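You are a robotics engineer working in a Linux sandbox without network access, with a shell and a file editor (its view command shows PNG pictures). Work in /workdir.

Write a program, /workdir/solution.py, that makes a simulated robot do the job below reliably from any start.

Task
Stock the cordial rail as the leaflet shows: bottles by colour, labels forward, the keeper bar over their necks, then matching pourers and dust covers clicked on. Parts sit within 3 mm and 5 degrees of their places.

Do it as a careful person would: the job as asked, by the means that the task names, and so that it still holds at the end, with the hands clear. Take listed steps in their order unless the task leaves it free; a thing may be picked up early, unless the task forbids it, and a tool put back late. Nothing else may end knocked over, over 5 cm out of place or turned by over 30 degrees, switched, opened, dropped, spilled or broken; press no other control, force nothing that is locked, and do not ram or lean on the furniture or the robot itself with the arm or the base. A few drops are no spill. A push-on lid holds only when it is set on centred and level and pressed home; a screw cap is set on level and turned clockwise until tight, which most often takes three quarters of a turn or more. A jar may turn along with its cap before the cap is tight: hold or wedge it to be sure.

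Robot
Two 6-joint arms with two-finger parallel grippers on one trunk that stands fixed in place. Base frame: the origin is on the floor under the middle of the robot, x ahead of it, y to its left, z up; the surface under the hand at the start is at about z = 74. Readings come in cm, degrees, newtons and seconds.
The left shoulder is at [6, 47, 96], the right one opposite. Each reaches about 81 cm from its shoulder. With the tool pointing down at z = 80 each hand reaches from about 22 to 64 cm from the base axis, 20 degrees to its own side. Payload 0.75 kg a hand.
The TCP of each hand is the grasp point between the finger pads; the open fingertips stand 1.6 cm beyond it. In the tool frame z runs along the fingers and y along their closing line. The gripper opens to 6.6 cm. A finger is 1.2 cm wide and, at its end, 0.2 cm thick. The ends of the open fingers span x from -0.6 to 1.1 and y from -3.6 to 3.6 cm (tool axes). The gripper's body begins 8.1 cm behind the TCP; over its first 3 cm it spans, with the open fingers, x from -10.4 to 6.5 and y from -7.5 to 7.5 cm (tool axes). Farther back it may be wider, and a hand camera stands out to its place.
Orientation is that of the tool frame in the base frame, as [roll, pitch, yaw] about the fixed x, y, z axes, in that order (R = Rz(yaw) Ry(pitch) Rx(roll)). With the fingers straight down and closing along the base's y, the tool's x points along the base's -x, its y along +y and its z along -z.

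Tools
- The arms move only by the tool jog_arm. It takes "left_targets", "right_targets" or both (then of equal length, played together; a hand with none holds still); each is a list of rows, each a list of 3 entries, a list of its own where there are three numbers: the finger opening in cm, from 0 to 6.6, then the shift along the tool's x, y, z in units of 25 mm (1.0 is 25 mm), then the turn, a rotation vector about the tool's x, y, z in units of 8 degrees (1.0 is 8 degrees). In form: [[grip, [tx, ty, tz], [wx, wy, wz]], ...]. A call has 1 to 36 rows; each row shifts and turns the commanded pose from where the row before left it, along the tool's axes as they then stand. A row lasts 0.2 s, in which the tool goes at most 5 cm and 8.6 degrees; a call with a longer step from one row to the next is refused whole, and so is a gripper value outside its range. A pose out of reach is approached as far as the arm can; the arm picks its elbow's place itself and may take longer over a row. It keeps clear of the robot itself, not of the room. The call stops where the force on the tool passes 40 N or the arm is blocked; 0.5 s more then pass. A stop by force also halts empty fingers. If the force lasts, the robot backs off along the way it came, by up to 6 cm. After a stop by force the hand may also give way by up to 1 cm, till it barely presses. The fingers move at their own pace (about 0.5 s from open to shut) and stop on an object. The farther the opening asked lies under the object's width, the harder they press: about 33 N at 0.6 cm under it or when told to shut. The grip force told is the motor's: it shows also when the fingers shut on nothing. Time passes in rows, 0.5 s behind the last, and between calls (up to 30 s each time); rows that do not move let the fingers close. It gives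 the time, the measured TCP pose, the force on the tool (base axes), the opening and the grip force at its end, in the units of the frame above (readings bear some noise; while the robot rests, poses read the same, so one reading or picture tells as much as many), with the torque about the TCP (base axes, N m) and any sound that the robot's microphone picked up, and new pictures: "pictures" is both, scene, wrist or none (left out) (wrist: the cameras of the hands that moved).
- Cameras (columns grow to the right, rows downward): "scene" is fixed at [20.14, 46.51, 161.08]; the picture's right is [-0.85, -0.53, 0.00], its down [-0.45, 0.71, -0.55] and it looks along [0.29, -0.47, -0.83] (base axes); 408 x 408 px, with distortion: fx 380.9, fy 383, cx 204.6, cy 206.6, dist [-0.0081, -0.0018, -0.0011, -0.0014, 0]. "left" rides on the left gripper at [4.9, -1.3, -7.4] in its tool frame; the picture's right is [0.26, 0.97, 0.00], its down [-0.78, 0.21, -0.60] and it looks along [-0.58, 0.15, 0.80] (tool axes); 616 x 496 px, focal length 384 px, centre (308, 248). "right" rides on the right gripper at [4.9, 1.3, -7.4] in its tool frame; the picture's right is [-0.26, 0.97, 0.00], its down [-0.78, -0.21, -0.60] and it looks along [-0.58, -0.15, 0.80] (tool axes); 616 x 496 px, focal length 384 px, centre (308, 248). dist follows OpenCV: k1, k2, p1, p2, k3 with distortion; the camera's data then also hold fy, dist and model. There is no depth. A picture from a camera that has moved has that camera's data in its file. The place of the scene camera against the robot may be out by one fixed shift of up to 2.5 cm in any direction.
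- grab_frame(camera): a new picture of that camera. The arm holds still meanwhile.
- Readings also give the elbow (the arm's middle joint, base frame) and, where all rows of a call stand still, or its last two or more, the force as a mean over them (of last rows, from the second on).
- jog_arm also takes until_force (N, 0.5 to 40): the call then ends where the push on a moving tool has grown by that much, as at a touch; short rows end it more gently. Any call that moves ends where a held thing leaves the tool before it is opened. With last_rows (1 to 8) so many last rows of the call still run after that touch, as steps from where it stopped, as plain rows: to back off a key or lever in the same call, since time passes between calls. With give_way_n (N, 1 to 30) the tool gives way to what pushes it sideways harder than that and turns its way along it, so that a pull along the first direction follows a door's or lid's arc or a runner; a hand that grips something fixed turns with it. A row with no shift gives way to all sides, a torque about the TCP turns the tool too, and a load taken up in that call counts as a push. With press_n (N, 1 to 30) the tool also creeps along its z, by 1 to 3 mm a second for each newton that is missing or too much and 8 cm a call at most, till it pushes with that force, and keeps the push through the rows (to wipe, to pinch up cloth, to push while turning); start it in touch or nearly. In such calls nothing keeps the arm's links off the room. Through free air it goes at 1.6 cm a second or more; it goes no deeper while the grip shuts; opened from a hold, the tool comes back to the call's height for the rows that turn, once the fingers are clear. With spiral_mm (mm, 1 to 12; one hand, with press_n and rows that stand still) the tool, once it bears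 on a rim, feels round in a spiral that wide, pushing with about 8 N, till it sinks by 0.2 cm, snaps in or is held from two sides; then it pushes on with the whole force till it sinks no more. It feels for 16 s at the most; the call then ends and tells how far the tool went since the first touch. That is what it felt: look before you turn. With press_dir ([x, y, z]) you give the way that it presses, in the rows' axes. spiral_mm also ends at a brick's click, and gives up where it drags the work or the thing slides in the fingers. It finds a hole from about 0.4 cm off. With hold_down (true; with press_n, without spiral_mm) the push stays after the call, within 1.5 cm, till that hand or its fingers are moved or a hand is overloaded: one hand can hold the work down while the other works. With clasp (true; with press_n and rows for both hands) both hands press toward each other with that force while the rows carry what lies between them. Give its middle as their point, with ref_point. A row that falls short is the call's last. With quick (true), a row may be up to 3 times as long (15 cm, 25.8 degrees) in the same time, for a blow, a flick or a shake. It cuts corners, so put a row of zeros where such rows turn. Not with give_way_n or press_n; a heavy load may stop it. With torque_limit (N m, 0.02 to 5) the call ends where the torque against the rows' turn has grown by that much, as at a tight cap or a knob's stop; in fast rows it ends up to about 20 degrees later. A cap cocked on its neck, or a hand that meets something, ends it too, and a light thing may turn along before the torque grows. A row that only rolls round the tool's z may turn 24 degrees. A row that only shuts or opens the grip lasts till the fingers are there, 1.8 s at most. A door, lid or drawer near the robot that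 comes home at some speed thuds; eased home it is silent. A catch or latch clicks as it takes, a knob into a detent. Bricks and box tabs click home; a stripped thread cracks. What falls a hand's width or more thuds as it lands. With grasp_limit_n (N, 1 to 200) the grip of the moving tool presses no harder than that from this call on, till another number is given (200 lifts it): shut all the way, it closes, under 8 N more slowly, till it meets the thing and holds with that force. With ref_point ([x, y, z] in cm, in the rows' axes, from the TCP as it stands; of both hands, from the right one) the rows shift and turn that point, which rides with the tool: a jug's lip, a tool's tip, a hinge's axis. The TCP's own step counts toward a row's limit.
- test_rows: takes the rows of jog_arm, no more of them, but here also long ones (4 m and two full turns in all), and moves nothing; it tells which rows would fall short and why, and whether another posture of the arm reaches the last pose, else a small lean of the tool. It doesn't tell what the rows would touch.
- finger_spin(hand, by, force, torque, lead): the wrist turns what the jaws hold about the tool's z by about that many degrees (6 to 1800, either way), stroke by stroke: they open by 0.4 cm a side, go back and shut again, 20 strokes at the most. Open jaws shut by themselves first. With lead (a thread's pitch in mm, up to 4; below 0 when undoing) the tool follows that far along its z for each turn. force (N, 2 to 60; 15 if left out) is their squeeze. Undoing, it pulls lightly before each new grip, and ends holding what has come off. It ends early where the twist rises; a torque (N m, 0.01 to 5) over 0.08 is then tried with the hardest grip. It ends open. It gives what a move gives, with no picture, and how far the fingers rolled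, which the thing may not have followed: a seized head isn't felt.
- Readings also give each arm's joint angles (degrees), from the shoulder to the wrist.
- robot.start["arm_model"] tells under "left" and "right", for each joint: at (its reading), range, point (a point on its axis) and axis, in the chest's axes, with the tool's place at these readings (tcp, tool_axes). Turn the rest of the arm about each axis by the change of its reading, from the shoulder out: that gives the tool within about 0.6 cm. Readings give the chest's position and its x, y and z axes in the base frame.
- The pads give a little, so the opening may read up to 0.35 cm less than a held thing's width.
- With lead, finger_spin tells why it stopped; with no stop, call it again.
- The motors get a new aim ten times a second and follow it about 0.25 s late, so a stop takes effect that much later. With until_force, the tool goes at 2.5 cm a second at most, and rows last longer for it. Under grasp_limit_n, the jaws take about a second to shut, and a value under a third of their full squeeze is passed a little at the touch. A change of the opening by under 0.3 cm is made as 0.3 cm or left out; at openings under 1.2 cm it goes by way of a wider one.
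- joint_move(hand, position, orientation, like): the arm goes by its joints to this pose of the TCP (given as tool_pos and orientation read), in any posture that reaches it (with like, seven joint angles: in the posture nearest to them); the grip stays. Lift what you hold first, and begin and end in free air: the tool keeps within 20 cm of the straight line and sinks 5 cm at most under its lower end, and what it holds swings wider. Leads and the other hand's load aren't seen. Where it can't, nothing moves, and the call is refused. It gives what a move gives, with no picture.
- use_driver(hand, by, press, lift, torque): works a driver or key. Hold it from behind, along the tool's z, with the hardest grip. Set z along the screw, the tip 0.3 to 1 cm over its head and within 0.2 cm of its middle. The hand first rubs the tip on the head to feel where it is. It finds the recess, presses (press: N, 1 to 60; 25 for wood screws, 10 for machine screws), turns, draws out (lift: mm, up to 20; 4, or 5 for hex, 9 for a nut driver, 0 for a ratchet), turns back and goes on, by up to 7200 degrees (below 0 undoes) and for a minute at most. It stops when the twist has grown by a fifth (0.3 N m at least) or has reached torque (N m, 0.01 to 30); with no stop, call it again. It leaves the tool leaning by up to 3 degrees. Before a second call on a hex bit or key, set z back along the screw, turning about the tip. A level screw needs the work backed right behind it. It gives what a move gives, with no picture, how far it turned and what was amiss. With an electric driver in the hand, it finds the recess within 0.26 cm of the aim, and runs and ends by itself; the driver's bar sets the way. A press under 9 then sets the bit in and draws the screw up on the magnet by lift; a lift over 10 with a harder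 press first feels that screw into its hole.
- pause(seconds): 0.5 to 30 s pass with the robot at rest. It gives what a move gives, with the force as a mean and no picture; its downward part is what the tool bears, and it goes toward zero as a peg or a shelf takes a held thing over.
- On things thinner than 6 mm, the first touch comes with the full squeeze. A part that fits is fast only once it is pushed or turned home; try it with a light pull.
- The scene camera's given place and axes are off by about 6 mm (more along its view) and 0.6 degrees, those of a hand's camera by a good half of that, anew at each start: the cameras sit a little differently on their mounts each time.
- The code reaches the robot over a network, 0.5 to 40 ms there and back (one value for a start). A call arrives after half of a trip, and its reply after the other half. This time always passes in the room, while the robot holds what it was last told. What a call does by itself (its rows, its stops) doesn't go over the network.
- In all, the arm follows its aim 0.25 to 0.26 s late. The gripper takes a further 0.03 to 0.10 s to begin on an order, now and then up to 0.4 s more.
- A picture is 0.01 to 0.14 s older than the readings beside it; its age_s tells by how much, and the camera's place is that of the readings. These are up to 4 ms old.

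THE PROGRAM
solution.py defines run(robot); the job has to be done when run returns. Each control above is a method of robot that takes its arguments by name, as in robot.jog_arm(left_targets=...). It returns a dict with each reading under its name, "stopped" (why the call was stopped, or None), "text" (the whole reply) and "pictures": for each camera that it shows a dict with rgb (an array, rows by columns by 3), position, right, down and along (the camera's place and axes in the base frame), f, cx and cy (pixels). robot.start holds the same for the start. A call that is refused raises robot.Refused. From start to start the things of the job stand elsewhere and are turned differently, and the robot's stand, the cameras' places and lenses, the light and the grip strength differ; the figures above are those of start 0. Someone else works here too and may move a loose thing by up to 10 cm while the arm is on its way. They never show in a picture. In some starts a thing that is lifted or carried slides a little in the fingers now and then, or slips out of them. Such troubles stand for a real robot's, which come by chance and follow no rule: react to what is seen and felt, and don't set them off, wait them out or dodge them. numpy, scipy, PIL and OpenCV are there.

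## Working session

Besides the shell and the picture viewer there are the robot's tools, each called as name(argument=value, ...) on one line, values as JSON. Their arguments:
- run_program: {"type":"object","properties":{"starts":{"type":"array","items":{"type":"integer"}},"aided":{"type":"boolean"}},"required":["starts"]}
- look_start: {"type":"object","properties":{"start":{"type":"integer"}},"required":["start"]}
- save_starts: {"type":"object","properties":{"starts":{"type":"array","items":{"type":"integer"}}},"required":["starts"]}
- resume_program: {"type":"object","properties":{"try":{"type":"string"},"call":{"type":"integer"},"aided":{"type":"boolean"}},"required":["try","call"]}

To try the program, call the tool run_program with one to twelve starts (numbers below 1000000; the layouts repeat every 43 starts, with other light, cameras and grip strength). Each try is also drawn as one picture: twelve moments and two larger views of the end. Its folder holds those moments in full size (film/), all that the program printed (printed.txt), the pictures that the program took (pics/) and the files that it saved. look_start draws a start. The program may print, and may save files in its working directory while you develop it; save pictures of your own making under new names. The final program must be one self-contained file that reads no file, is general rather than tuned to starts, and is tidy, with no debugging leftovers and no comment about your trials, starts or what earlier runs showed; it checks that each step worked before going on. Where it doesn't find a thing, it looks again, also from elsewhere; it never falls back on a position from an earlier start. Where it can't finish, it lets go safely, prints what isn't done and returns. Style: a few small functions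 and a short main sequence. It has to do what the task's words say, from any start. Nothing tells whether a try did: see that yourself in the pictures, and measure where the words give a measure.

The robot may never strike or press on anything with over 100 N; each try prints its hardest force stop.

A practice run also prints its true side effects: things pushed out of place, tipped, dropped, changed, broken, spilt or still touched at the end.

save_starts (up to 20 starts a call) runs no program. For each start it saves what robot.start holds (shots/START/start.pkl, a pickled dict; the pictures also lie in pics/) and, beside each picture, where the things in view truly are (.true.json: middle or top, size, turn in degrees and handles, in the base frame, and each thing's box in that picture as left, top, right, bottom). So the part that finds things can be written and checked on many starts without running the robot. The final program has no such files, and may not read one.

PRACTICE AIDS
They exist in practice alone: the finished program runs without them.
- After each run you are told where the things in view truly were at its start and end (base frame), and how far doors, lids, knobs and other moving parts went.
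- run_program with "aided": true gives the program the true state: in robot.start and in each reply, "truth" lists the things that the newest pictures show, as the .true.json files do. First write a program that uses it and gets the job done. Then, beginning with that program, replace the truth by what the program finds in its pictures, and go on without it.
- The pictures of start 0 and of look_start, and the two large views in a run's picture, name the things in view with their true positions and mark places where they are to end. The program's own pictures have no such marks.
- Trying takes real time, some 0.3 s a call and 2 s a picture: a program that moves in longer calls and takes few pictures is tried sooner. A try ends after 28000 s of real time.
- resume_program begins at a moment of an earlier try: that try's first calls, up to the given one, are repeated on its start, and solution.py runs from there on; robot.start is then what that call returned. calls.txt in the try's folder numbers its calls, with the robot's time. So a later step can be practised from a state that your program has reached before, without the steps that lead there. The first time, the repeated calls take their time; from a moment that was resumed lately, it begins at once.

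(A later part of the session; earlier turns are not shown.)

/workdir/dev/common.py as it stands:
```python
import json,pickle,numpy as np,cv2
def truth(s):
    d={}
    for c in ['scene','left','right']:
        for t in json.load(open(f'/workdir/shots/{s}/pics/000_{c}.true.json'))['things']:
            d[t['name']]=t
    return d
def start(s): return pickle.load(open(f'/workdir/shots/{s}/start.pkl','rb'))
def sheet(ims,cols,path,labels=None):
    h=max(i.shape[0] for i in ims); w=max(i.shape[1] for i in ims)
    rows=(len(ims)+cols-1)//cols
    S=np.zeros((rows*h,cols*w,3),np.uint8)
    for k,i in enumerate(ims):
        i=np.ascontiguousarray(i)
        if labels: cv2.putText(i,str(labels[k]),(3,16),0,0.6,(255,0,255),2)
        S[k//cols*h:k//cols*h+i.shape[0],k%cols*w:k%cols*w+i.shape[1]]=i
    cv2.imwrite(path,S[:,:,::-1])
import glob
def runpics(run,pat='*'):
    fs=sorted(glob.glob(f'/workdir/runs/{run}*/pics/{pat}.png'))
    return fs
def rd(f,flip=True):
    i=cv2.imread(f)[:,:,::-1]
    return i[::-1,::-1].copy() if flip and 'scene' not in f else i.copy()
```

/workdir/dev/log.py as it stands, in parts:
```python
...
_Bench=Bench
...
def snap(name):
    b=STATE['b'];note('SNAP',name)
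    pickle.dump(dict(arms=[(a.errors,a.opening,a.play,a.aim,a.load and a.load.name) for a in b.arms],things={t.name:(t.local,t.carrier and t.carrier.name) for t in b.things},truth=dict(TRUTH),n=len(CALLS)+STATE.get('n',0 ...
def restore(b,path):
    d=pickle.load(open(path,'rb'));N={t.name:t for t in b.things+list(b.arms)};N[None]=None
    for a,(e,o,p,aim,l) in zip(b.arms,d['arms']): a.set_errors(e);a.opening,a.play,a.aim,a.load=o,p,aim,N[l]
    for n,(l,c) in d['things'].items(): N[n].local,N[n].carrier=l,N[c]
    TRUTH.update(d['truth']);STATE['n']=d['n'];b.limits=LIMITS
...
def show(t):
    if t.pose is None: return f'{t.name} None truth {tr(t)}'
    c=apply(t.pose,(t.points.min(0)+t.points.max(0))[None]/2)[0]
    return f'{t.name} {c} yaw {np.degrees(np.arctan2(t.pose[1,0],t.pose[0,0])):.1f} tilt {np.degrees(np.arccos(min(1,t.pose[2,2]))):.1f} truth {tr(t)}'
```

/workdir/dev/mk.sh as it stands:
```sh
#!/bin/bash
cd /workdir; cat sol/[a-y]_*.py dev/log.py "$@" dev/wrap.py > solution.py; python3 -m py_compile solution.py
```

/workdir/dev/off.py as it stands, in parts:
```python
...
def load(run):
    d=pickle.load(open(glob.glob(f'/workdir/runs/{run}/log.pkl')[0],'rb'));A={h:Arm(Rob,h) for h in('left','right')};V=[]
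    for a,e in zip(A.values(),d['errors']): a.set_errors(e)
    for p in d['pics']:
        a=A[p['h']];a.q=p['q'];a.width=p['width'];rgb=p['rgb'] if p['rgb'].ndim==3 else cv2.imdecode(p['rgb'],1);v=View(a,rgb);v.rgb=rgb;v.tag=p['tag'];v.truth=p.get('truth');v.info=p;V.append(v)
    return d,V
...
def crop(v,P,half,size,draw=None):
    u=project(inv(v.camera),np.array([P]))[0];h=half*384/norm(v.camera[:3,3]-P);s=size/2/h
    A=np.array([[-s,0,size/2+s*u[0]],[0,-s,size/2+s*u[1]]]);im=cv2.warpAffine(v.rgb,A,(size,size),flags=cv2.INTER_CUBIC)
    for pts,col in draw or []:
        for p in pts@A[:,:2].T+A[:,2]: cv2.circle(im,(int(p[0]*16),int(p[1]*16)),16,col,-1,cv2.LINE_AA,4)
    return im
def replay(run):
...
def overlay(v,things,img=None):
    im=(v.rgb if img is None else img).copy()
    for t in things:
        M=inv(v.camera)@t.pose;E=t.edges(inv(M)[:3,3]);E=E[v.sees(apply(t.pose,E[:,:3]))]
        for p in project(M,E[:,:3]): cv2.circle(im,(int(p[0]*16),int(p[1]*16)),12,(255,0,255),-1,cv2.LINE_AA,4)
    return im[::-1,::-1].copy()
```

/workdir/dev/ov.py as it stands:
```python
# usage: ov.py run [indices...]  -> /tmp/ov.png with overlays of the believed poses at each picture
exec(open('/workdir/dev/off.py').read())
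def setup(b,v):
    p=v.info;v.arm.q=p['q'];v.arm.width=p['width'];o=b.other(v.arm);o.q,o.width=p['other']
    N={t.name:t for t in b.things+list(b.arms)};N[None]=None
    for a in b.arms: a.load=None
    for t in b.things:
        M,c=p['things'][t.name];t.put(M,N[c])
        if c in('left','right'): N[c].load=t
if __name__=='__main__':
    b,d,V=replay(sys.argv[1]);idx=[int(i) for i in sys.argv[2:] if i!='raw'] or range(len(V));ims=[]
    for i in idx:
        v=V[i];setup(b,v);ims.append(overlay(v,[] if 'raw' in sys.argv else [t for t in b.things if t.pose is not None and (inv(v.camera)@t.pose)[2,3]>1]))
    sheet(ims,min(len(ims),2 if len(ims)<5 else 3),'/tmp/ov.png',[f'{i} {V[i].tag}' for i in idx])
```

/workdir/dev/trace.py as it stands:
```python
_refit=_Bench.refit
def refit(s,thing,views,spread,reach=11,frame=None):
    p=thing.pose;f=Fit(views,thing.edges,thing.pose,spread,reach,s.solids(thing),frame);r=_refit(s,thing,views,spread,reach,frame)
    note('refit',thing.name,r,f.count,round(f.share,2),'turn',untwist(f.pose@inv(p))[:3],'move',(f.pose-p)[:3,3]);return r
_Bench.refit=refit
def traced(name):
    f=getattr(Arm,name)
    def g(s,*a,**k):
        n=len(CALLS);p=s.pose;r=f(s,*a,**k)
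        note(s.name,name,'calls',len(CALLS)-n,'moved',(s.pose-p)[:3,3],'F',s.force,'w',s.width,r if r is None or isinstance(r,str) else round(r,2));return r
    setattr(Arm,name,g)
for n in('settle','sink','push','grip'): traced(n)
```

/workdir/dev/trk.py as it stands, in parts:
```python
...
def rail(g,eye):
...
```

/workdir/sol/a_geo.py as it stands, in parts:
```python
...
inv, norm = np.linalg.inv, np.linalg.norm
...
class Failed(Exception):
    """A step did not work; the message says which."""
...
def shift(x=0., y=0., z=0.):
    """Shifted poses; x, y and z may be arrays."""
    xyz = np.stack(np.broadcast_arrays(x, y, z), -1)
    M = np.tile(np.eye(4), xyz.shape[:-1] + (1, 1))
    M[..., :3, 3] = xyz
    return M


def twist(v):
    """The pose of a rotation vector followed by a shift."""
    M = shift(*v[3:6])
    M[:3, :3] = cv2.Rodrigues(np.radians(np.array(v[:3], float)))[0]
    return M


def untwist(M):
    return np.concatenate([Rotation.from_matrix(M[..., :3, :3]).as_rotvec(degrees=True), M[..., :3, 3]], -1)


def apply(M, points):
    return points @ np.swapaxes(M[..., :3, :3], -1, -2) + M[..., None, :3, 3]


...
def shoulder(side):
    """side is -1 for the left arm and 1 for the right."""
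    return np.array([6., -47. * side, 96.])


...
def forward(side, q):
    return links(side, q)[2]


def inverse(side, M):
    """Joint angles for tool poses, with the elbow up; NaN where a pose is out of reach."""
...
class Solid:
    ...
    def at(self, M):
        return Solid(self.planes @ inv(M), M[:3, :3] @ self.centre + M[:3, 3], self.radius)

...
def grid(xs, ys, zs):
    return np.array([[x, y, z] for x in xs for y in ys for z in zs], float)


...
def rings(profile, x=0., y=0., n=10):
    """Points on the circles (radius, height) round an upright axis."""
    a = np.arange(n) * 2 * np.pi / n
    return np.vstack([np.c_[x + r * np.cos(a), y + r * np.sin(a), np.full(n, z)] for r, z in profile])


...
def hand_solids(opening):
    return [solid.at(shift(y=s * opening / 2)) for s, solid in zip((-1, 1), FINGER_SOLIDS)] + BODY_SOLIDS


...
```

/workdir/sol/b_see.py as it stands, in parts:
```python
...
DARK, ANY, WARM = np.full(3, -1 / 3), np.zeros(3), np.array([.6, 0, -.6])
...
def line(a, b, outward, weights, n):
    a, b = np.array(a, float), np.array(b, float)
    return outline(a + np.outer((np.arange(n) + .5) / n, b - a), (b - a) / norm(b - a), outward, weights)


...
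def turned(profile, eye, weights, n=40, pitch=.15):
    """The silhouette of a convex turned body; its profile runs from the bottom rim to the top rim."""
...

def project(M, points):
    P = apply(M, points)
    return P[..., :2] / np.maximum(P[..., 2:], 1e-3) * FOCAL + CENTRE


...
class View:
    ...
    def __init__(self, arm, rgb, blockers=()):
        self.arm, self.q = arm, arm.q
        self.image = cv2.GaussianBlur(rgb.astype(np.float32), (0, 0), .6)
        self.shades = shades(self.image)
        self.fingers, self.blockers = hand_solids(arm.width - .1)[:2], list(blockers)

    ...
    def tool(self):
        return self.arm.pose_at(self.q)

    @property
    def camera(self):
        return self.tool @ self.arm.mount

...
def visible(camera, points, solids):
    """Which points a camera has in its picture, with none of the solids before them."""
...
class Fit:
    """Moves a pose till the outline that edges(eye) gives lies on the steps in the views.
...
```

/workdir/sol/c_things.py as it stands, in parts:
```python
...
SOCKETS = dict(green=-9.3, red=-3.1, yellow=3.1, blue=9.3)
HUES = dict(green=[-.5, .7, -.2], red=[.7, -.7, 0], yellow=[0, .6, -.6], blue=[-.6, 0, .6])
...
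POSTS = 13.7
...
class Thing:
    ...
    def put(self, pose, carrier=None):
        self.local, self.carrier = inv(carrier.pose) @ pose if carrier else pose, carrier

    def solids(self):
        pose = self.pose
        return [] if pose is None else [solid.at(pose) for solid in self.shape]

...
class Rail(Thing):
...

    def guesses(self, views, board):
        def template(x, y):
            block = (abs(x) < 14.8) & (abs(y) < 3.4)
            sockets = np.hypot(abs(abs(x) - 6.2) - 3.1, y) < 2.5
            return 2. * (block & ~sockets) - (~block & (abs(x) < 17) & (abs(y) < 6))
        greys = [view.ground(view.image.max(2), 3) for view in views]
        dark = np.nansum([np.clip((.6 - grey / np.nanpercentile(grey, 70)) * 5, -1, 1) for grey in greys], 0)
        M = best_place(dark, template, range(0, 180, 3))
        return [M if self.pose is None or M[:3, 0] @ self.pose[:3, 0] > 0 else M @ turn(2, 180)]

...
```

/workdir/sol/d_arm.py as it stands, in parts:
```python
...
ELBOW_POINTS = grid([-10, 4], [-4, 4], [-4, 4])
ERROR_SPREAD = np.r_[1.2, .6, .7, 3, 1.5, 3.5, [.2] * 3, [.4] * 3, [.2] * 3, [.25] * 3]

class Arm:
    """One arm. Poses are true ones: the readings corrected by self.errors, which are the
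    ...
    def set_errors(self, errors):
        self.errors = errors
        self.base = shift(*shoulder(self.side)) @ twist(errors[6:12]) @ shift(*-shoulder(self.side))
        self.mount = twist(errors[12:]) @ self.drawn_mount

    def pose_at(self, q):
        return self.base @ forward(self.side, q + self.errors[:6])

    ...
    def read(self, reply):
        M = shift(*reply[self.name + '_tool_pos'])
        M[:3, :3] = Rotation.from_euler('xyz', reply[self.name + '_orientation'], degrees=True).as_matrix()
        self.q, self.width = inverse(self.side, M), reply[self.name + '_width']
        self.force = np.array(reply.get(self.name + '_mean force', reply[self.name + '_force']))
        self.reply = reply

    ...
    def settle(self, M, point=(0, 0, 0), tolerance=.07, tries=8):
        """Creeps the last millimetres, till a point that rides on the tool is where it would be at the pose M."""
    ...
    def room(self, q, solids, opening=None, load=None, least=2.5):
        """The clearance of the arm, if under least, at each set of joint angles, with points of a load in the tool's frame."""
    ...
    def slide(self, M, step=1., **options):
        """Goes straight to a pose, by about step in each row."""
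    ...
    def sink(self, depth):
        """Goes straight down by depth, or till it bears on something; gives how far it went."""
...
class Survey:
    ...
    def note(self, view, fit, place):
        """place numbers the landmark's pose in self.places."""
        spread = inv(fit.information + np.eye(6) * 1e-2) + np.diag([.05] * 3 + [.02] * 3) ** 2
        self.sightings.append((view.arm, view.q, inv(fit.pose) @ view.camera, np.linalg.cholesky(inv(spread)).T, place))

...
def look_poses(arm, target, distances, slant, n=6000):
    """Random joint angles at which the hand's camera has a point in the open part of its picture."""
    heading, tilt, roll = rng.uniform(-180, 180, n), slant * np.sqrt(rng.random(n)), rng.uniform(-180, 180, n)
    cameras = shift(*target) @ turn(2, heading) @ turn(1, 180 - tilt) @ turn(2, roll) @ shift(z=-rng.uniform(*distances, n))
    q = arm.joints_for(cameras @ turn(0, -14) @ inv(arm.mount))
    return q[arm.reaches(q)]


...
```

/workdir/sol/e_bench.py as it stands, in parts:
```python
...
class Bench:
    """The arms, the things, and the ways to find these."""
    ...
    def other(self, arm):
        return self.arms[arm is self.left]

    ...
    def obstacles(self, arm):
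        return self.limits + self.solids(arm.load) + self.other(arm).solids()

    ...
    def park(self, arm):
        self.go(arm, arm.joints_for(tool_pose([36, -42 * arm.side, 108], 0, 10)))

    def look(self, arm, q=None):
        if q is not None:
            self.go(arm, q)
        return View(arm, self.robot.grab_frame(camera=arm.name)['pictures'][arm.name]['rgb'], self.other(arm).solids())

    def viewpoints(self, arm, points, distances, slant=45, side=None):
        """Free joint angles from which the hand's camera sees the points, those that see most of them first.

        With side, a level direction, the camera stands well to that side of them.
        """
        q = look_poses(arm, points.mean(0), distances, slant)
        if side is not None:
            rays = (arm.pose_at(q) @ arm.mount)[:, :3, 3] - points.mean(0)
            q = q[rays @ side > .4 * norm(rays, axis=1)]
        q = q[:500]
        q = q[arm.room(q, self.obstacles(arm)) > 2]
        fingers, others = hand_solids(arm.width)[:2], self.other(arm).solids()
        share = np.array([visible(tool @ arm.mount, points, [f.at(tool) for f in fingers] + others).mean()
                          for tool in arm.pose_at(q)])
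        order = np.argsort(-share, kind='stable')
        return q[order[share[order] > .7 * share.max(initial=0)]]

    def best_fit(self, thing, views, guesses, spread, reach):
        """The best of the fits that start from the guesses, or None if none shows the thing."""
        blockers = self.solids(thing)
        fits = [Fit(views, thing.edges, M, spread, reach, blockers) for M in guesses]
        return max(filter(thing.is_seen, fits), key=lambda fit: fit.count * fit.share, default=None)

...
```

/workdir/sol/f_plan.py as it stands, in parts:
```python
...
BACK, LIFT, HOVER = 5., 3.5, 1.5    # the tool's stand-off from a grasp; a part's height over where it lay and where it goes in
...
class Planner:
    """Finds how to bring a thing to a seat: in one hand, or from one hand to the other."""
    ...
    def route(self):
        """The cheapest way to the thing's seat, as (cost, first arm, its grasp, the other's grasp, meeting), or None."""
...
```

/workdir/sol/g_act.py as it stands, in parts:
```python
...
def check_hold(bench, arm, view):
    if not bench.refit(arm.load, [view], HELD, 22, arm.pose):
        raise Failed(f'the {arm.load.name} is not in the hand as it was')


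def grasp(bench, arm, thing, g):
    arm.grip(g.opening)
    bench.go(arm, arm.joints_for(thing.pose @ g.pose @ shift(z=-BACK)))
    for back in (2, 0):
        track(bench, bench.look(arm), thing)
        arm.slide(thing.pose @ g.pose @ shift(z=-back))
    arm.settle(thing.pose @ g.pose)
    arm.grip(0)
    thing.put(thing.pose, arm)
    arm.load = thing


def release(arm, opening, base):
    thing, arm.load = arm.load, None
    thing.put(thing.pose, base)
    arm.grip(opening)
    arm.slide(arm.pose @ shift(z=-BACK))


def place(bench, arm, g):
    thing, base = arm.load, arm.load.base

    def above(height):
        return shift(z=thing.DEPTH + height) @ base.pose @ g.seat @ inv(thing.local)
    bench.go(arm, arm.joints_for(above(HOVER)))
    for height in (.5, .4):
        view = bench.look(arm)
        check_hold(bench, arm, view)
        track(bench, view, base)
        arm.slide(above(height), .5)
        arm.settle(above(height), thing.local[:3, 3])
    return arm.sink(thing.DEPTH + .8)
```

View /tmp/ov.png

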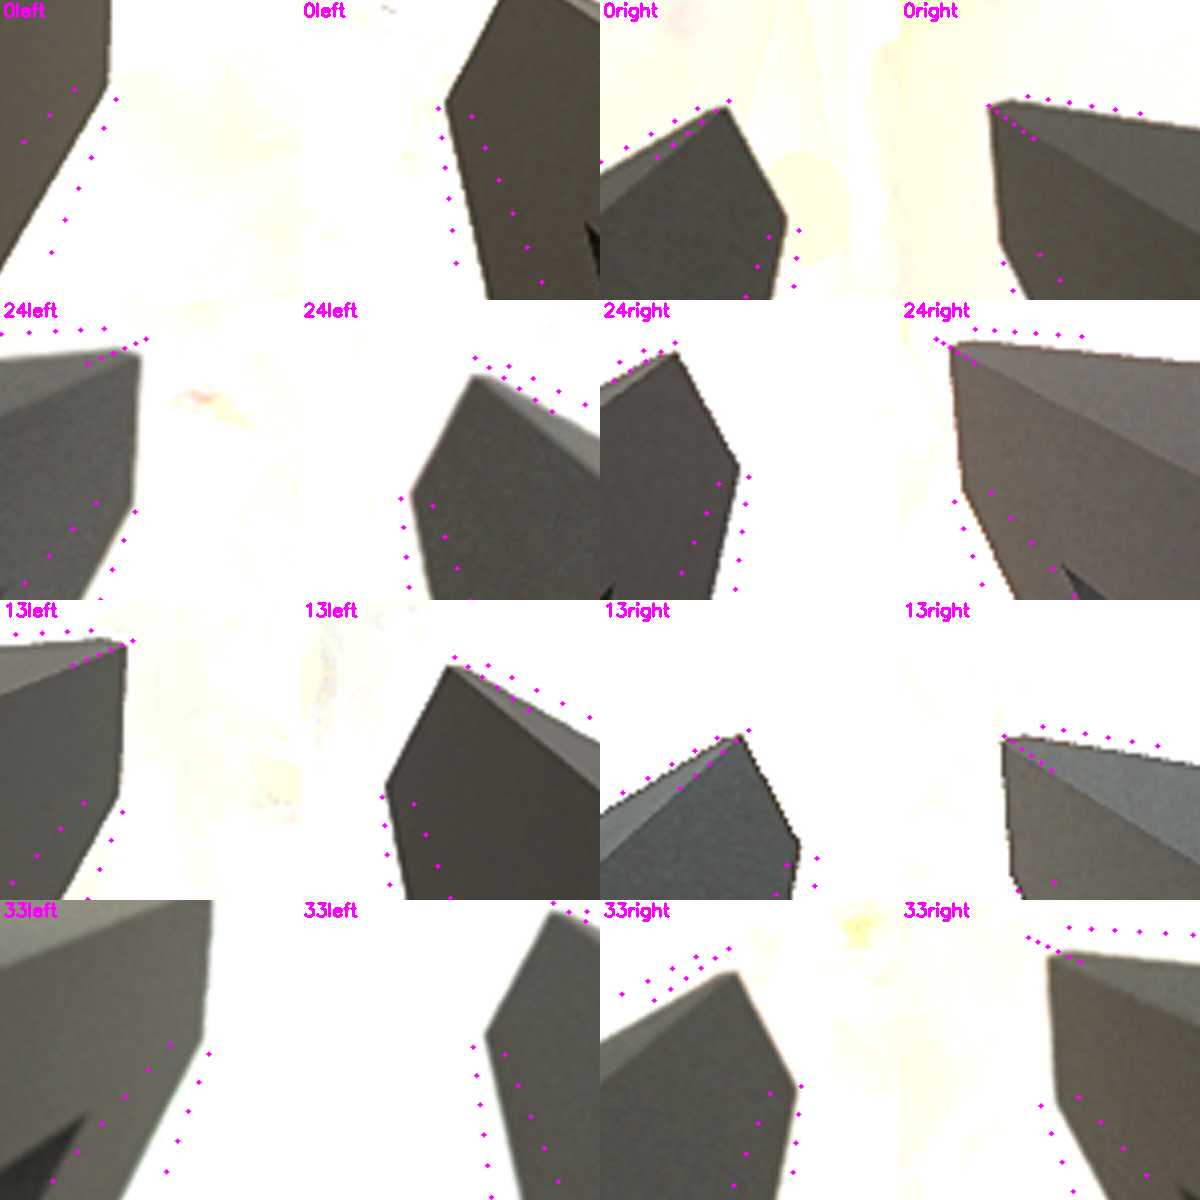

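```bash
cd /workdir; python3 - <<'E'
p='sol/d_arm.py';s=open(p).read()
s=s.replace("[.2] * 3, [.25] * 3]","[.25] * 3, [.35] * 3]")
open(p,'w').write(s)
p='sol/b_see.py';s=open(p).read()
s=s.replace("        self.arm, self.q = arm, arm.q\n","        self.arm, self.q, self.fix = arm, arm.q, np.eye(4)\n")
s=s.replace("        return self.arm.pose_at(self.q)\n","        return self.fix @ self.arm.pose_at(self.q)\n")
s=s.replace('''def project(M, points):''','''def moved(M, E):
    return np.c_[apply(M, E[:, :3]), E[:, 3:6] @ M[:3, :3].T, E[:, 6:9] @ M[:3, :3].T, E[:, 9:]]


def project(M, points):''')
open(p,'w').write(s)
p='sol/e_bench.py';s=open(p).read()
i=s.index('    def viewpoints');j=s.index('    def best_fit')
s=s[:i]+'''    def viewpoints(self, arm, points, distances, slant=45, side=None, blockers=()):
        """Free joint angles from which the hand's camera sees the points, those that see most of them first.

        With side, a level direction, the camera stands well to that side of them.
        """
        q = look_poses(arm, points.mean(0), distances, slant)
        if side is not None:
            rays = (arm.pose_at(q) @ arm.mount)[:, :3, 3] - points.mean(0)
            q = q[rays @ side > .4 * norm(rays, axis=1)]
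        q = q[:500]
        q = q[arm.room(q, self.obstacles(arm), least=4.) > 3]
        fingers, others = hand_solids(arm.width)[:2], self.other(arm).solids() + list(blockers)
        share = np.array([visible(tool @ arm.mount, points, [f.at(tool) for f in fingers] + others).mean()
                          for tool in arm.pose_at(q)])
        order = np.argsort(-share, kind='stable')
        return q[order[share[order] > .7 * share.max(initial=0)]]

    def stations(self, arm, points, blockers):
        """Two places from which the hand's camera sees the points well from different sides, the nearer one first."""
        size = np.ptp(points, axis=0).max()
        q = self.viewpoints(arm, points, (13 + size / 2, 26 + size / 2), 75, blockers=blockers)
        if len(q) < 2:
            raise Failed(f'the {arm.name} camera has no free sight')
        rays = (arm.pose_at(q) @ arm.mount)[:, :3, 3] - points.mean(0)
        rays *= (np.linspace(1, .8, len(q)) / norm(rays, axis=1) ** 1.7)[:, None]
        ways = abs(q - arm.q).max(1)[:, None] + 2 * abs(q[:, None] - q).max(2)
        worth = abs(np.cross(rays[:, None], rays)[..., 2]) / (600 + ways)
        return q[list(np.unravel_index(worth.argmax(), worth.shape))]

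    def fit_rail(self, view, pose, spread, reach):
        """Fits the rail to a view, together with all that sits in it."""
        stock = [(inv(self.rail.pose) @ thing.pose, thing) for thing in self.things if thing.rides_on(self.rail)]

        def edges(eye):
            return np.vstack([self.rail.edges(eye)] + [moved(M, thing.edges(apply(inv(M), eye[None])[0])) for M, thing in stock])
        blockers = [solid.at(pose @ inv(self.rail.pose)) for _, thing in stock for solid in thing.solids()]
        return Fit([view], edges, pose, spread, reach, blockers + self.solids(self.rail, *[thing for _, thing in stock]))

    def watch(self, arm, stations):
        """Views from the stations, each set right by the rail in it."""
        views = [self.look(arm, q) for q in stations]
        for view in views:
            fit = self.fit_rail(view, self.rail.pose, [.5, .5, 1, .4, .4, .3], 16)
            if fit.count < 50 or fit.share < .55:
                raise Failed('the rail is not where it was')
            view.fix = self.rail.pose @ inv(fit.pose)
        return views

'''+s[j:]
open(p,'w').write(s)
p='sol/c_things.py';s=open(p).read()
s=s.replace('''    def solids(self):
        pose = self.pose''','''    def rides_on(self, thing):
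        return self.carrier is thing or isinstance(self.carrier, Thing) and self.carrier.rides_on(thing)

    def solids(self):
        pose = self.pose''')
open(p,'w').write(s)
p='sol/g_act.py';s=open(p).read()
s=s.replace('''    thing.put(thing.pose, arm)
    arm.load = thing''','''    thing.put(arm.pose @ inv(g.pose), arm)
    arm.load = thing''')
i=s.index('    for height in (.5, .4)')
s=s[:i]+'''    watcher = bench.other(arm)
    points = np.vstack([apply(M, thing.points) for M in (thing.pose, base.pose @ g.seat)])
    stations = bench.stations(watcher, points, bench.solids(thing, base))
    for height in (.5, .4):
        views, stations = bench.watch(watcher, stations), stations[::-1]
        if base is not bench.rail:
            bench.refit(base, views, [1, 1, .1, .2, .2, .1], 7)
        if not bench.refit(thing, views, [3, 3, 1.5, .5, .5, .4], 16):
            raise Failed(f'the {thing.name} is not in the hand as it was')
        arm.slide(above(height), .5)
        arm.settle(above(height), thing.local[:3, 3])
    return arm.sink(thing.DEPTH + .8), stations
'''
open(p,'w').write(s)
E
cat >> dev/trace.py <<'E'
_fit_rail=_Bench.fit_rail
def fit_rail(s,view,pose,spread,reach):
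    f=_fit_rail(s,view,pose,spread,reach);note('anchor',f.count,round(f.share,2),untwist(inv(pose)@f.pose),'cam',view.camera[:3,3]);return f
_Bench.fit_rail=fit_rail
E
cat > dev/t_b2.py <<'E'
def main(robot):
    b=Bench(robot);L,R=b.arms;restore(b,'/workdir/runs/021_start0/snap_64.pkl');b.covers[1].put(None)
    for t in sorted(b.bottles,key=lambda t:-norm((t.base.pose@t.seat)[:3,3]-shoulder(-1))):
        cost,arm,g,_,_=Planner(b,t).route();note(t.name,cost,arm.name,g.opening,g.release)
        TAG[0]='grasp';grasp(b,arm,t,g);arm.slide(shift(z=LIFT)@arm.pose);TAG[0]='held';check_hold(b,arm,b.look(arm));note(show(t))
        TAG[0]='place';gone,st=place(b,arm,g);note(show(t))
        if gone<2: return
        release(arm,g.release,t.base);TAG[0]='verify';b.refit(t,b.watch(b.other(arm),st),[1,1,5,.3,.3,.2]);note(show(t),untwist(inv(t.seat)@t.local));b.park(b.other(arm));snap(t.name)
E
dev/mk.sh dev/trace.py dev/t_b2.py
```

```text
(no output)
```

resume_program(try="021_start0", call=64, aided=true)

```text
start 0: the program ran to its end; ended at 203 s after 14 calls; force stops 0; side effects: cr blueberry is still touched; picture: runs/023_start0/film.png
truly, at the start (base frame, cm): cordial rail middle [46.6, 8.4, 81.1], turned 27.0 degrees; keeper bar middle [44.9, -12.8, 76.2], turned -5.0 degrees; apple cordial bottle middle [41.6, 39.7, 81.8], turned -82.0 degrees; cherry cordial bottle middle [51.7, 32.7, 81.8], turned -82.0 degrees; lemon cordial bottle middle [50.5, 41.0, 81.8], turned -82.0 degrees; blueberry cordial bottle middle [42.8, 31.4, 81.8], turned -82.0 degrees; green pourer middle [47.3, -19.5, 78.3], turned -95.0 degrees; green dust cover middle [38.5, -23.8, 75.5], turned 140.0 degrees; red pourer middle [35.3, -18.4, 78.3], turned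 -95.0 degrees; red dust cover middle [65.9, -24.7, 74.7], turned 26.0 degrees; yellow pourer middle [53.2, -20.1, 78.3], turned -95.0 degrees; yellow dust cover middle [43.6, -25.0, 75.5], turned -2.0 degrees; blue pourer middle [41.3, -19.0, 78.3], turned -95.0 degrees; blue dust cover middle [46.7, -25.7, 76.9], turned -95.0 degrees; pourer board middle [44.3, -19.2, 75.4], turned -95.0 degrees; bottle board middle [46.6, 36.2, 74.6], turned -82.0 degrees
truly, at the end (base frame, cm): cordial rail middle [46.6, 8.4, 81.1], turned 27.0 degrees; keeper bar middle [44.9, -12.8, 76.2], turned -5.0 degrees; apple cordial bottle middle [41.6, 39.8, 81.8], turned -82.0 degrees; cherry cordial bottle middle [51.7, 32.7, 81.8], turned -82.0 degrees; lemon cordial bottle middle [50.5, 41.0, 81.8], turned -82.0 degrees; blueberry cordial bottle middle [54.9, 12.6, 85.9], turned 26.0 degrees; green pourer middle [47.3, -19.5, 78.3], turned -95.0 degrees; green dust cover middle [38.5, -23.8, 75.5], turned 140.0 degrees; red pourer middle [35.3, -18.4, 78.3], turned -95.0 degrees; yellow pourer middle [53.2, -20.1, 78.3], turned -95.0 degrees; yellow dust cover middle [43.6, -25.0, 75.5], turned -2.0 degrees; blue pourer middle [41.3, -19.0, 78.3], turned -95.0 degrees; blue dust cover middle [46.7, -25.7, 76.9], turned -95.0 degrees; pourer board middle [44.3, -19.2, 75.4], turned -95.0 degrees; cordial rail leaflet middle [83.1, 17.9, 87.3], turned -75.0 degrees; bottle board middle [46.6, 36.2, 74.6], turned -82.0 degrees
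ERR Failed('the rail is not where it was')
```

```bash
cd /workdir; cut -c1-170 runs/023_start0/out.txt | head -90
```

```text
[64] blue bottle 0.6379925755690149 left 3.6 3.6
[65] left grip calls 1 moved [-0.04  0.06  0.08] F [-0.88 -0.42 -3.38] w 3.61 None
[67] refit blue bottle True 89 0.98 turn [0.16 0.04 0.  ] move [-0.04  0.06 -0.02]
[69] refit blue bottle True 84 0.93 turn [-0.22 -0.08 -0.01] move [ 0.03 -0.07 -0.02]
[70] left settle calls 0 moved [0. 0. 0.] F [2.1 0.2 3. ] w 3.61 None
[71] left grip calls 1 moved [-0.02 -0.1   0.05] F [1.56 0.26 5.79] w 2.05 None
[73] refit blue bottle True 59 0.76 turn [ 2.91 -2.22 -0.1 ] move [ 0.38  0.55 -0.15]
[73] blue bottle [42.49 31.46 84.36] yaw -81.8 tilt 3.4 truth ([42.1, 31.5, 84.4], -83.0, 2)
[78] anchor 65 0.82 [ 0.03  0.01  0.07 -0.07  0.13  0.1 ] cam [40.79 -2.51 94.44]
[78] anchor 47 0.72 [-0.16  0.01 -0.22 -0.07  0.01  0.05] cam [59.94 -7.88 92.13]
Traceback (most recent call last):
  File "solution.py", line 1418, in run
    try: main(Spy(robot))
         ~~~~^^^^^^^^^^^^
  File "solution.py", line 1411, in main
    TAG[0]='place';gone,st=place(b,arm,g);note(show(t))
                           ~~~~~^^^^^^^^^
  File "solution.py", line 1335, in place
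    views, stations = bench.watch(watcher, stations), stations[::-1]
                      ~~~~~~~~~~~^^^^^^^^^^^^^^^^^^^
  File "solution.py", line 1044, in watch
    raise Failed('the rail is not where it was')
<run_path>.Failed: the rail is not where it was
[78] real 34 cpu 1 pics 5
```

```bash
cd /workdir/dev; python3 ov.py 023_start0 3 4 2>&1 | tail -3
```

```text
(no output)
```

View /tmp/ov.png

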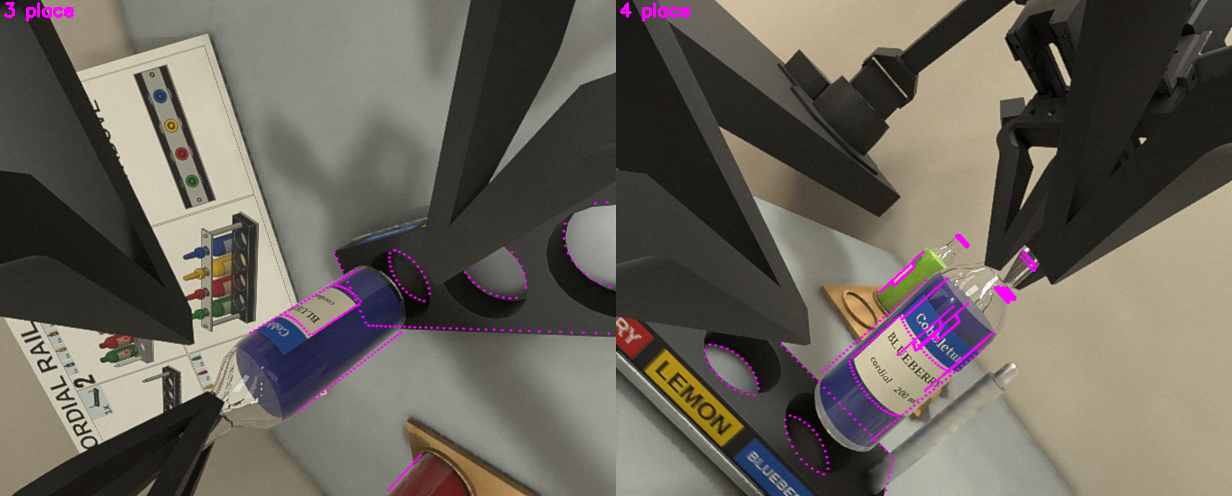

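```bash
cd /workdir/dev; cat > /tmp/t2.py <<'E'
exec(open('ov.py').read().split("if __name__")[0])
b,d,V=replay('023_start0');ims=[]
v=V[4];setup(b,v);v.fix=b.rail.pose@inv(b.fit_rail(v,b.rail.pose,[.5,.5,1,.4,.4,.3],16).pose)
def pj(P): return project(inv(v.camera)@b.rail.pose,np.array(P,float))
eye=(inv(b.rail.pose)@v.camera)[:3,3]-[POSTS,0,0]
E=turned([(.6,3),(.6,12.8)],eye,ANY,pitch=.8)[:,:3]+[POSTS,0,0];E2=turned([(.4,12.8),(.4,13.9),(.25,14.25)],eye,ANY,12,pitch=.4)[:,:3]+[POSTS,0,0]
ims.append(crop(v,apply(b.rail.pose,np.array([[POSTS,0,10]]))[0],5,600,[(pj(np.vstack([E,E2])),(255,0,255))]))
L=np.vstack([grid(np.arange(-14,15,1.),[-3.4],[0,.9,3]),grid([s+k for s in SOCKETS.values() for k in(-2.5,2.5)],[-3.4],np.arange(1.2,2.8,.3))])
ims.append(crop(v,apply(b.rail.pose,np.array([[4,-3.4,1.5]]))[0],6,600,[(pj(L),(255,0,255))]))
sheet(ims,2,'/tmp/ov.png')
E
python3 /tmp/t2.py
```

```text
(no output)
```

View /tmp/ov.png

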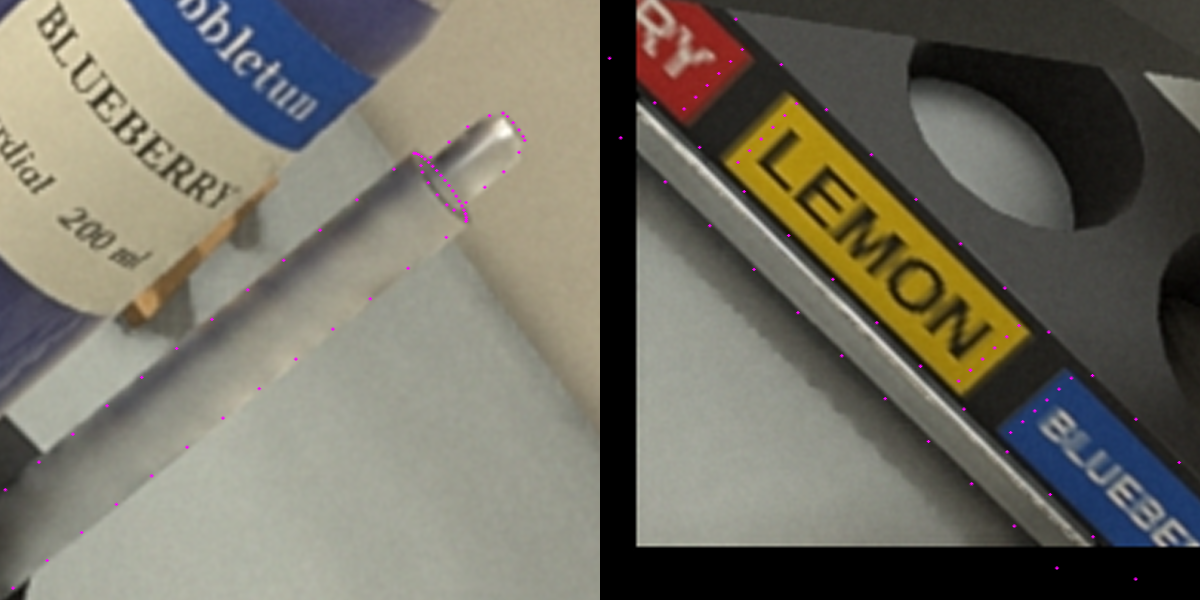

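```bash
cd /workdir; python3 - <<'E'
p='sol/c_things.py';s=open(p).read()
s=s.replace('''    def guesses(self, views, board):
        def template(x, y):
            block''','''    def fittings(self, eye):
        """The outlines of its posts and, if they face the eye, of its tags."""
        rows = [moved(shift(x), turned([(.6, 3), (.6, 12.8)], eye - [x, 0, 0], ANY, 1, .6)) for x in (-POSTS, POSTS)]
        for colour, x in SOCKETS.items() if -eye[1] - 3.4 > .25 * norm(eye) else []:
            rows += [line([x + 2.75 * s, -3.6, 1.3], [x + 2.75 * s, -3.6, 2.6], [s, 0, 0], HUES[colour], 5) for s in (-1, 1)]
            rows += [line([x - 2.5, -3.6, z], [x + 2.5, -3.6, z], [0, 0, z - 2], HUES[colour], 6) for z in (1.12, 2.78)]
        return np.vstack(rows)

    def guesses(self, views, board):
        def template(x, y):
            block''').replace("-3.6, 1.3]","-3.42, 1.3]").replace("-3.6, 2.6]","-3.42, 2.6]").replace("-3.6, z]","-3.42, z]")
open(p,'w').write(s)
p='sol/e_bench.py';s=open(p).read()
s=s.replace('''            return np.vstack([self.rail.edges(eye)] + [moved''','''            return np.vstack([self.rail.edges(eye), self.rail.fittings(eye)] +
                             [moved''')
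s=s.replace('''    def stations(self, arm, points, blockers):
        """Two places from which the hand's camera sees the points well from different sides, the nearer one first."""
        size = np.ptp(points, axis=0).max()
        q = self.viewpoints(arm, points, (13 + size / 2, 26 + size / 2), 75, blockers=blockers)''','''    def stations(self, arm, thing):
        """Two places from which the hand's camera sees a thing and its seat from different sides, the nearer one first."""
        size, own = np.ptp(thing.points, axis=0).max(), thing.points[np.linspace(0, len(thing.points) - 1, 20).astype(int)]
        points = np.vstack([apply(thing.pose, own), apply(thing.base.pose @ thing.seat, rings([(5, 2.3), (8, 2.3)]))])
        q = self.viewpoints(arm, points, (14 + size / 2, 26 + size / 2), 68, blockers=self.solids(thing, thing.base))''')
s=s.replace("fit.share < .55","fit.share < .5")
open(p,'w').write(s)
p='sol/g_act.py';s=open(p).read()
s=s.replace('''    points = np.vstack([apply(M, thing.points) for M in (thing.pose, base.pose @ g.seat)])
    stations = bench.stations(watcher, points, bench.solids(thing, base))''','''    stations = bench.stations(watcher, thing)''')
open(p,'w').write(s)
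E
sed -i "s/TAG\[0\]='held';check_hold(b,arm,b.look(arm));//" dev/t_b2.py
dev/mk.sh dev/trace.py dev/t_b2.py; cd dev; cat > /tmp/t3.py <<'E'
exec(open('ov.py').read().split("if __name__")[0])
b,d,V=replay('023_start0');t=b.bottles[3]
for v in V[3:]:
    setup(b,v);f=b.fit_rail(v,b.rail.pose,[.5,.5,1,.4,.4,.3],16);print(f.count,f.share,untwist(inv(b.rail.pose)@f.pose));v.fix=b.rail.pose@inv(f.pose)
for r in(16,22,30):
    f=Fit(V[3:],t.edges,t.pose,[3,3,1.5,.5,.5,.4],r,b.solids(t));print(f.count,f.share,untwist(inv(b.rail.pose@t.seat)@f.pose))
t.put(f.pose);sheet([overlay(v,[t]) for v in V[3:]],2,'/tmp/ov.png')
E
python3 /tmp/t3.py
```

```text
65 0.8227848101265823 [ 0.03  0.01  0.07 -0.07  0.13  0.1 ]
104 0.7375886524822695 [-0.24 -0.17 -0.3  -0.1  -0.12  0.12]
212 0.8724279835390947 [ 0.06 -1.41 -2.71  0.26  0.03  4.  ]
211 0.8683127572016461 [ 0.06 -1.41 -2.72  0.26  0.03  4.  ]
213 0.8765432098765432 [ 0.06 -1.42 -2.72  0.27  0.03  4.  ]
```

View /tmp/ov.png

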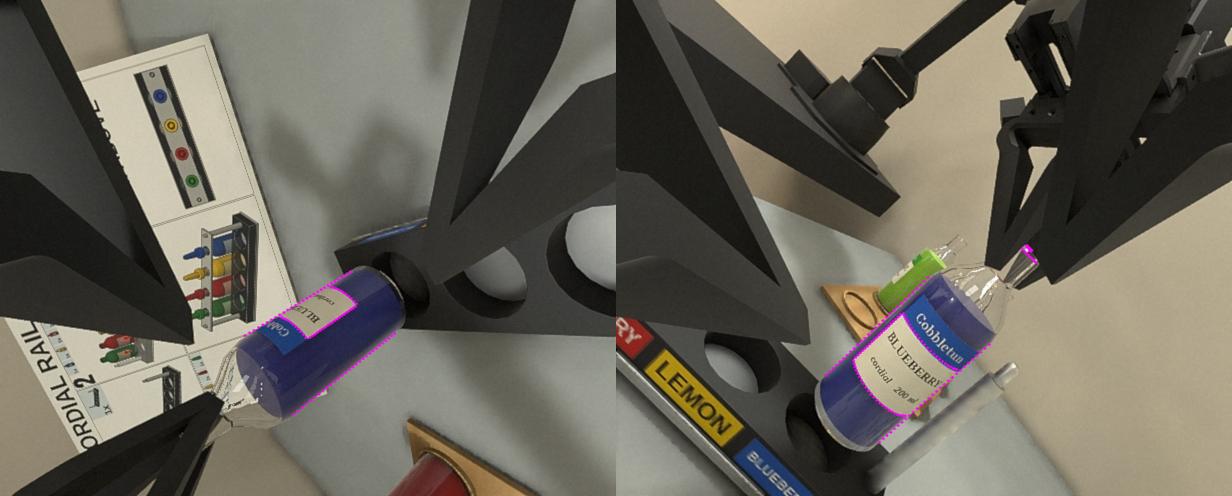

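resume_program(try="021_start0", call=64, aided=true)

```text
start 0: the program ran to its end; ended at 216 s after 28 calls; force stops 0; side effects: cr blueberry is still touched; picture: runs/024_start0/film.png
truly, at the start (base frame, cm): cordial rail middle [46.6, 8.4, 81.1], turned 27.0 degrees; keeper bar middle [44.9, -12.8, 76.2], turned -5.0 degrees; apple cordial bottle middle [41.6, 39.7, 81.8], turned -82.0 degrees; cherry cordial bottle middle [51.7, 32.7, 81.8], turned -82.0 degrees; lemon cordial bottle middle [50.5, 41.0, 81.8], turned -82.0 degrees; blueberry cordial bottle middle [42.8, 31.4, 81.8], turned -82.0 degrees; green pourer middle [47.3, -19.5, 78.3], turned -95.0 degrees; green dust cover middle [38.5, -23.8, 75.5], turned 140.0 degrees; red pourer middle [35.3, -18.4, 78.3], turned -95.0 degrees; red dust cover middle [65.9, -24.7, 74.7], turned 26.0 degrees; yellow pourer middle [53.2, -20.1, 78.3], turned -95.0 degrees; yellow dust cover middle [43.6, -25.0, 75.5], turned -2.0 degrees; blue pourer middle [41.3, -19.0, 78.3], turned -95.0 degrees; blue dust cover middle [46.7, -25.7, 76.9], turned -95.0 degrees; pourer board middle [44.3, -19.2, 75.4], turned -95.0 degrees; bottle board middle [46.6, 36.2, 74.6], turned -82.0 degrees
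truly, at the end (base frame, cm): cordial rail middle [46.6, 8.4, 81.1], turned 27.0 degrees; keeper bar middle [44.9, -12.8, 76.2], turned -5.0 degrees; apple cordial bottle middle [41.6, 39.7, 81.8], turned -82.0 degrees; cherry cordial bottle middle [51.7, 32.7, 81.8], turned -82.0 degrees; lemon cordial bottle middle [50.5, 41.0, 81.8], turned -82.0 degrees; blueberry cordial bottle middle [55.1, 12.6, 84.1], turned 29.0 degrees; green pourer middle [47.3, -19.5, 78.3], turned -95.0 degrees; green dust cover middle [38.5, -23.8, 75.5], turned 140.0 degrees; red pourer middle [35.3, -18.4, 78.3], turned -95.0 degrees; yellow pourer middle [53.2, -20.1, 78.3], turned -95.0 degrees; yellow dust cover middle [43.6, -25.0, 75.5], turned -2.0 degrees; blue pourer middle [41.3, -19.0, 78.3], turned -95.0 degrees; blue dust cover middle [46.7, -25.7, 76.9], turned -95.0 degrees; pourer board middle [44.3, -19.2, 75.4], turned -95.0 degrees; cordial rail leaflet middle [83.1, 17.9, 87.3], turned -75.0 degrees; bottle board middle [46.6, 36.2, 74.6], turned -82.0 degrees
```

```bash
cd /workdir; cut -c1-170 runs/024_start0/out.txt | head -120
```

```text
[64] blue bottle 0.6379925755690149 left 3.6 3.6
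[65] left grip calls 1 moved [-0.01  0.1   0.05] F [ 0.15 -0.13 -3.5 ] w 3.61 None
[67] refit blue bottle True 88 0.98 turn [0.17 0.04 0.  ] move [-0.05  0.06 -0.02]
[69] refit blue bottle True 86 0.95 turn [-0.33  0.07  0.01] move [ 0.   -0.08  0.01]
[70] left settle calls 0 moved [0. 0. 0.] F [2.  0.3 3.1] w 3.61 None
[71] left grip calls 1 moved [-0.03 -0.05 -0.01] F [2.19 0.39 5.  ] w 2.05 None
[72] blue bottle [42.4  31.33 84.55] yaw -82.3 tilt 2.1 truth ([42.2, 31.6, 84.4], -82.0, 2)
[77] anchor 145 0.84 [ 0.05  0.2   0.2  -0.12 -0.03  0.08] cam [56.12 -9.47 91.57]
[77] anchor 58 0.82 [-0.02  0.06  0.07 -0.09  0.09  0.1 ] cam [40.46  0.02 90.19]
[77] refit blue bottle True 166 0.69 turn [ 0.78  0.33 -1.08] move [-0.1  -0.06  0.01]
[83] left settle calls 5 moved [-0.35  0.41 -0.33] F [12.2 -8.6 -3.7] w 2.05 None
[87] anchor 51 0.8 [ 0.01  0.03  0.04 -0.07  0.08  0.09] cam [40.21  0.17 90.58]
[87] anchor 121 0.81 [ 0.01  0.14  0.26 -0.09 -0.04  0.07] cam [55.84 -9.3  91.61]
[87] refit blue bottle True 183 0.77 turn [-0.36 -0.49 -0.17] move [-0.02  0.08 -0.01]
[89] left settle calls 1 moved [ 0.15 -0.15 -0.32] F [-7.4  6.9 -3.6] w 2.05 None
[92] left sink calls 3 moved [ 0.22 -0.19 -0.2 ] F [ 0.3  0.7 -0.2] w 2.05 0.2
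[92] blue bottle [55.38 12.29 84.2 ] yaw 27.2 tilt 0.7 truth ([55.1, 12.6, 84.1], 29.0, 1)
[92] real 54 cpu 2 pics 6
```

```bash
cd /workdir/dev; cat > calls.py <<'E'
exec(open('/workdir/dev/off.py').read())
d=pickle.load(open(glob.glob(f'/workdir/runs/{sys.argv[1]}/log.pkl')[0],'rb'));h=sys.argv[2];lo,hi,off=map(int,sys.argv[3:6])
a=Arm(Rob,h);a.set_errors(d['errors'][h=='right']);prev=None
for i,(n,k,r) in enumerate(d['calls']):
    if h+'_targets' not in k: continue
    D=np.eye(4)
    for g,t,w in k[h+'_targets']: D=D@twist(np.r_[np.array(w)*8,np.array(t)*2.5])
    q0=a.q;a.read(r)
    if lo<=i+1+off<=hi:
        M0=forward(a.side,q0);M1=forward(a.side,a.q)
        print(i+1+off,len(k[h+'_targets']),'q',a.q.round(1),'cmd dq',inverse(a.side,M0@D)-q0,'got',a.q-q0,'cmd',(M0@D-M0)[:3,3],'got',(M1-M0)[:3,3],'F',a.force.round(),a.width,[k for k in r if 'reach' in k])
E
python3 calls.py 024_start0 left 72 92 64
```

```text
72 5 q [  15.3   20.4   93.7   16.1   79.6 -122.3] cmd dq [ 0.02 -3.83 -3.34 -0.47  5.71  2.25] got [ 0.14 -2.01 -2.19 -0.53  5.56  1.74] cmd [ 0.23 -0.05  4.4 ] got [-0.47  0.08  2.65] F [ 0. -0. -8.] 2.05 []
73 19 q [36.  39.5 58.6 -4.  63.5 14. ] cmd dq [ 20.75  20.03 -34.88 -19.14 -16.86 136.02] got [ 20.61  19.04 -35.16 -20.06 -16.09 136.21] cmd [ 12.68 -18.89   0.1 ] got [ 12.89 -18.49   1.23] F [-10.   8.  -4.] 2.05 []
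78 4 q [36.1 40.  59.8 -4.2 60.9 14.8] cmd dq [-0.44  0.07  3.   -0.01 -3.2   1.04] got [ 0.1   0.5   1.22 -0.25 -2.61  0.87] cmd [ 0.08  0.46 -1.6 ] got [ 0.23 -0.24 -0.99] F [ 2. -2. -1.] 2.05 []
79 2 q [36.1 39.6 62.1 -4.2 59.  15. ] cmd dq [ 0.01 -2.07  2.08 -0.04 -1.27  0.09] got [ 0.01 -0.35  2.37  0.04 -1.84  0.22] cmd [-0.25  0.17  1.  ] got [-0.33  0.18 -0.92] F [ 12. -10.  -4.] 2.05 []
80 2 q [36.1 39.4 61.9 -4.2 60.6 15.1] cmd dq [-0.07 -0.24 -1.16  0.22  1.2  -0.59] got [ 0.01 -0.23 -0.25 -0.03  1.62  0.11] cmd [ 0.12 -0.05  0.84] got [-0.32  0.25  0.21] F [-0. -0. -8.] 2.05 []
81 2 q [36.1 39.3 60.8 -4.2 60.2 15.1] cmd dq [-0.16  1.42 -0.78  0.22 -0.61 -0.14] got [-0.03 -0.03 -1.06  0.01 -0.46 -0.03] cmd [ 0.38 -0.15 -0.92] got [ 0.5  -0.34  0.75] F [-9.  6. -5.] 2.05 []
82 2 q [35.9 39.1 62.1 -4.2 58.8 15.1] cmd dq [-0.04 -1.75  2.01 -0.19 -1.09  0.47] got [-0.2  -0.2   1.27  0.01 -1.39 -0.04] cmd [-0.24  0.28  0.68] got [ 0.05  0.19 -0.43] F [11. -9. -5.] 2.05 []
83 2 q [35.9 38.5 63.1 -4.1 58.5 15.3] cmd dq [ 0.55 -0.69  1.14 -0.05 -0.43  0.2 ] got [ 0.01 -0.62  0.98  0.12 -0.29  0.25] cmd [-0.56 -0.29  0.05] got [-0.25  0.12  0.06] F [12. -9. -4.] 2.05 []
88 2 q [35.9 39.6 60.3 -3.9 61.5 15.1] cmd dq [ 0.14  3.26 -4.17  0.18  3.38 -0.57] got [ 0.05  1.12 -2.76  0.14  2.96 -0.19] cmd [ 0.2  -0.34 -1.17] got [ 0.05 -0.11  0.23] F [-11.   9.  -4.] 2.05 []
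89 2 q [36.  40.3 59.7 -4.  61.4 15.3] cmd dq [ 0.03  0.79 -0.8  -0.17  0.01  0.47] got [ 0.07  0.67 -0.59 -0.14 -0.05  0.14] cmd [ 0.23 -0.14 -0.32] got [ 0.15 -0.15 -0.32] F [-7.  7. -4.] 2.05 []
90 1 q [36.  40.4 59.8 -4.  60.7 15.3] cmd dq [ 0.    0.09  0.67 -0.01 -0.56  0.02] got [-0.02  0.08  0.01  0.01 -0.72  0.06] cmd [-0.09  0.06 -0.45] got [ 0.19 -0.12 -0.01] F [-2.  4. -3.] 2.05 []
91 1 q [36.  40.6 59.7 -4.1 60.8 15.3] cmd dq [ 0.    0.09  0.22 -0.01 -0.31  0.02] got [ 0.02  0.2  -0.07 -0.02  0.09 -0.05] cmd [ 0.  -0.  -0.2] got [-0.02  0.   -0.17] F [-4.  3. -1.] 2.05 []
92 1 q [36.  40.6 59.7 -4.1 60.6 15.4] cmd dq [ 0.    0.09  0.22 -0.01 -0.31  0.02] got [ 0.05  0.06 -0.03 -0.08 -0.22  0.08] cmd [-0.  -0.  -0.2] got [ 0.05 -0.07 -0.02] F [ 0.  1. -0.] 2.05 []
```

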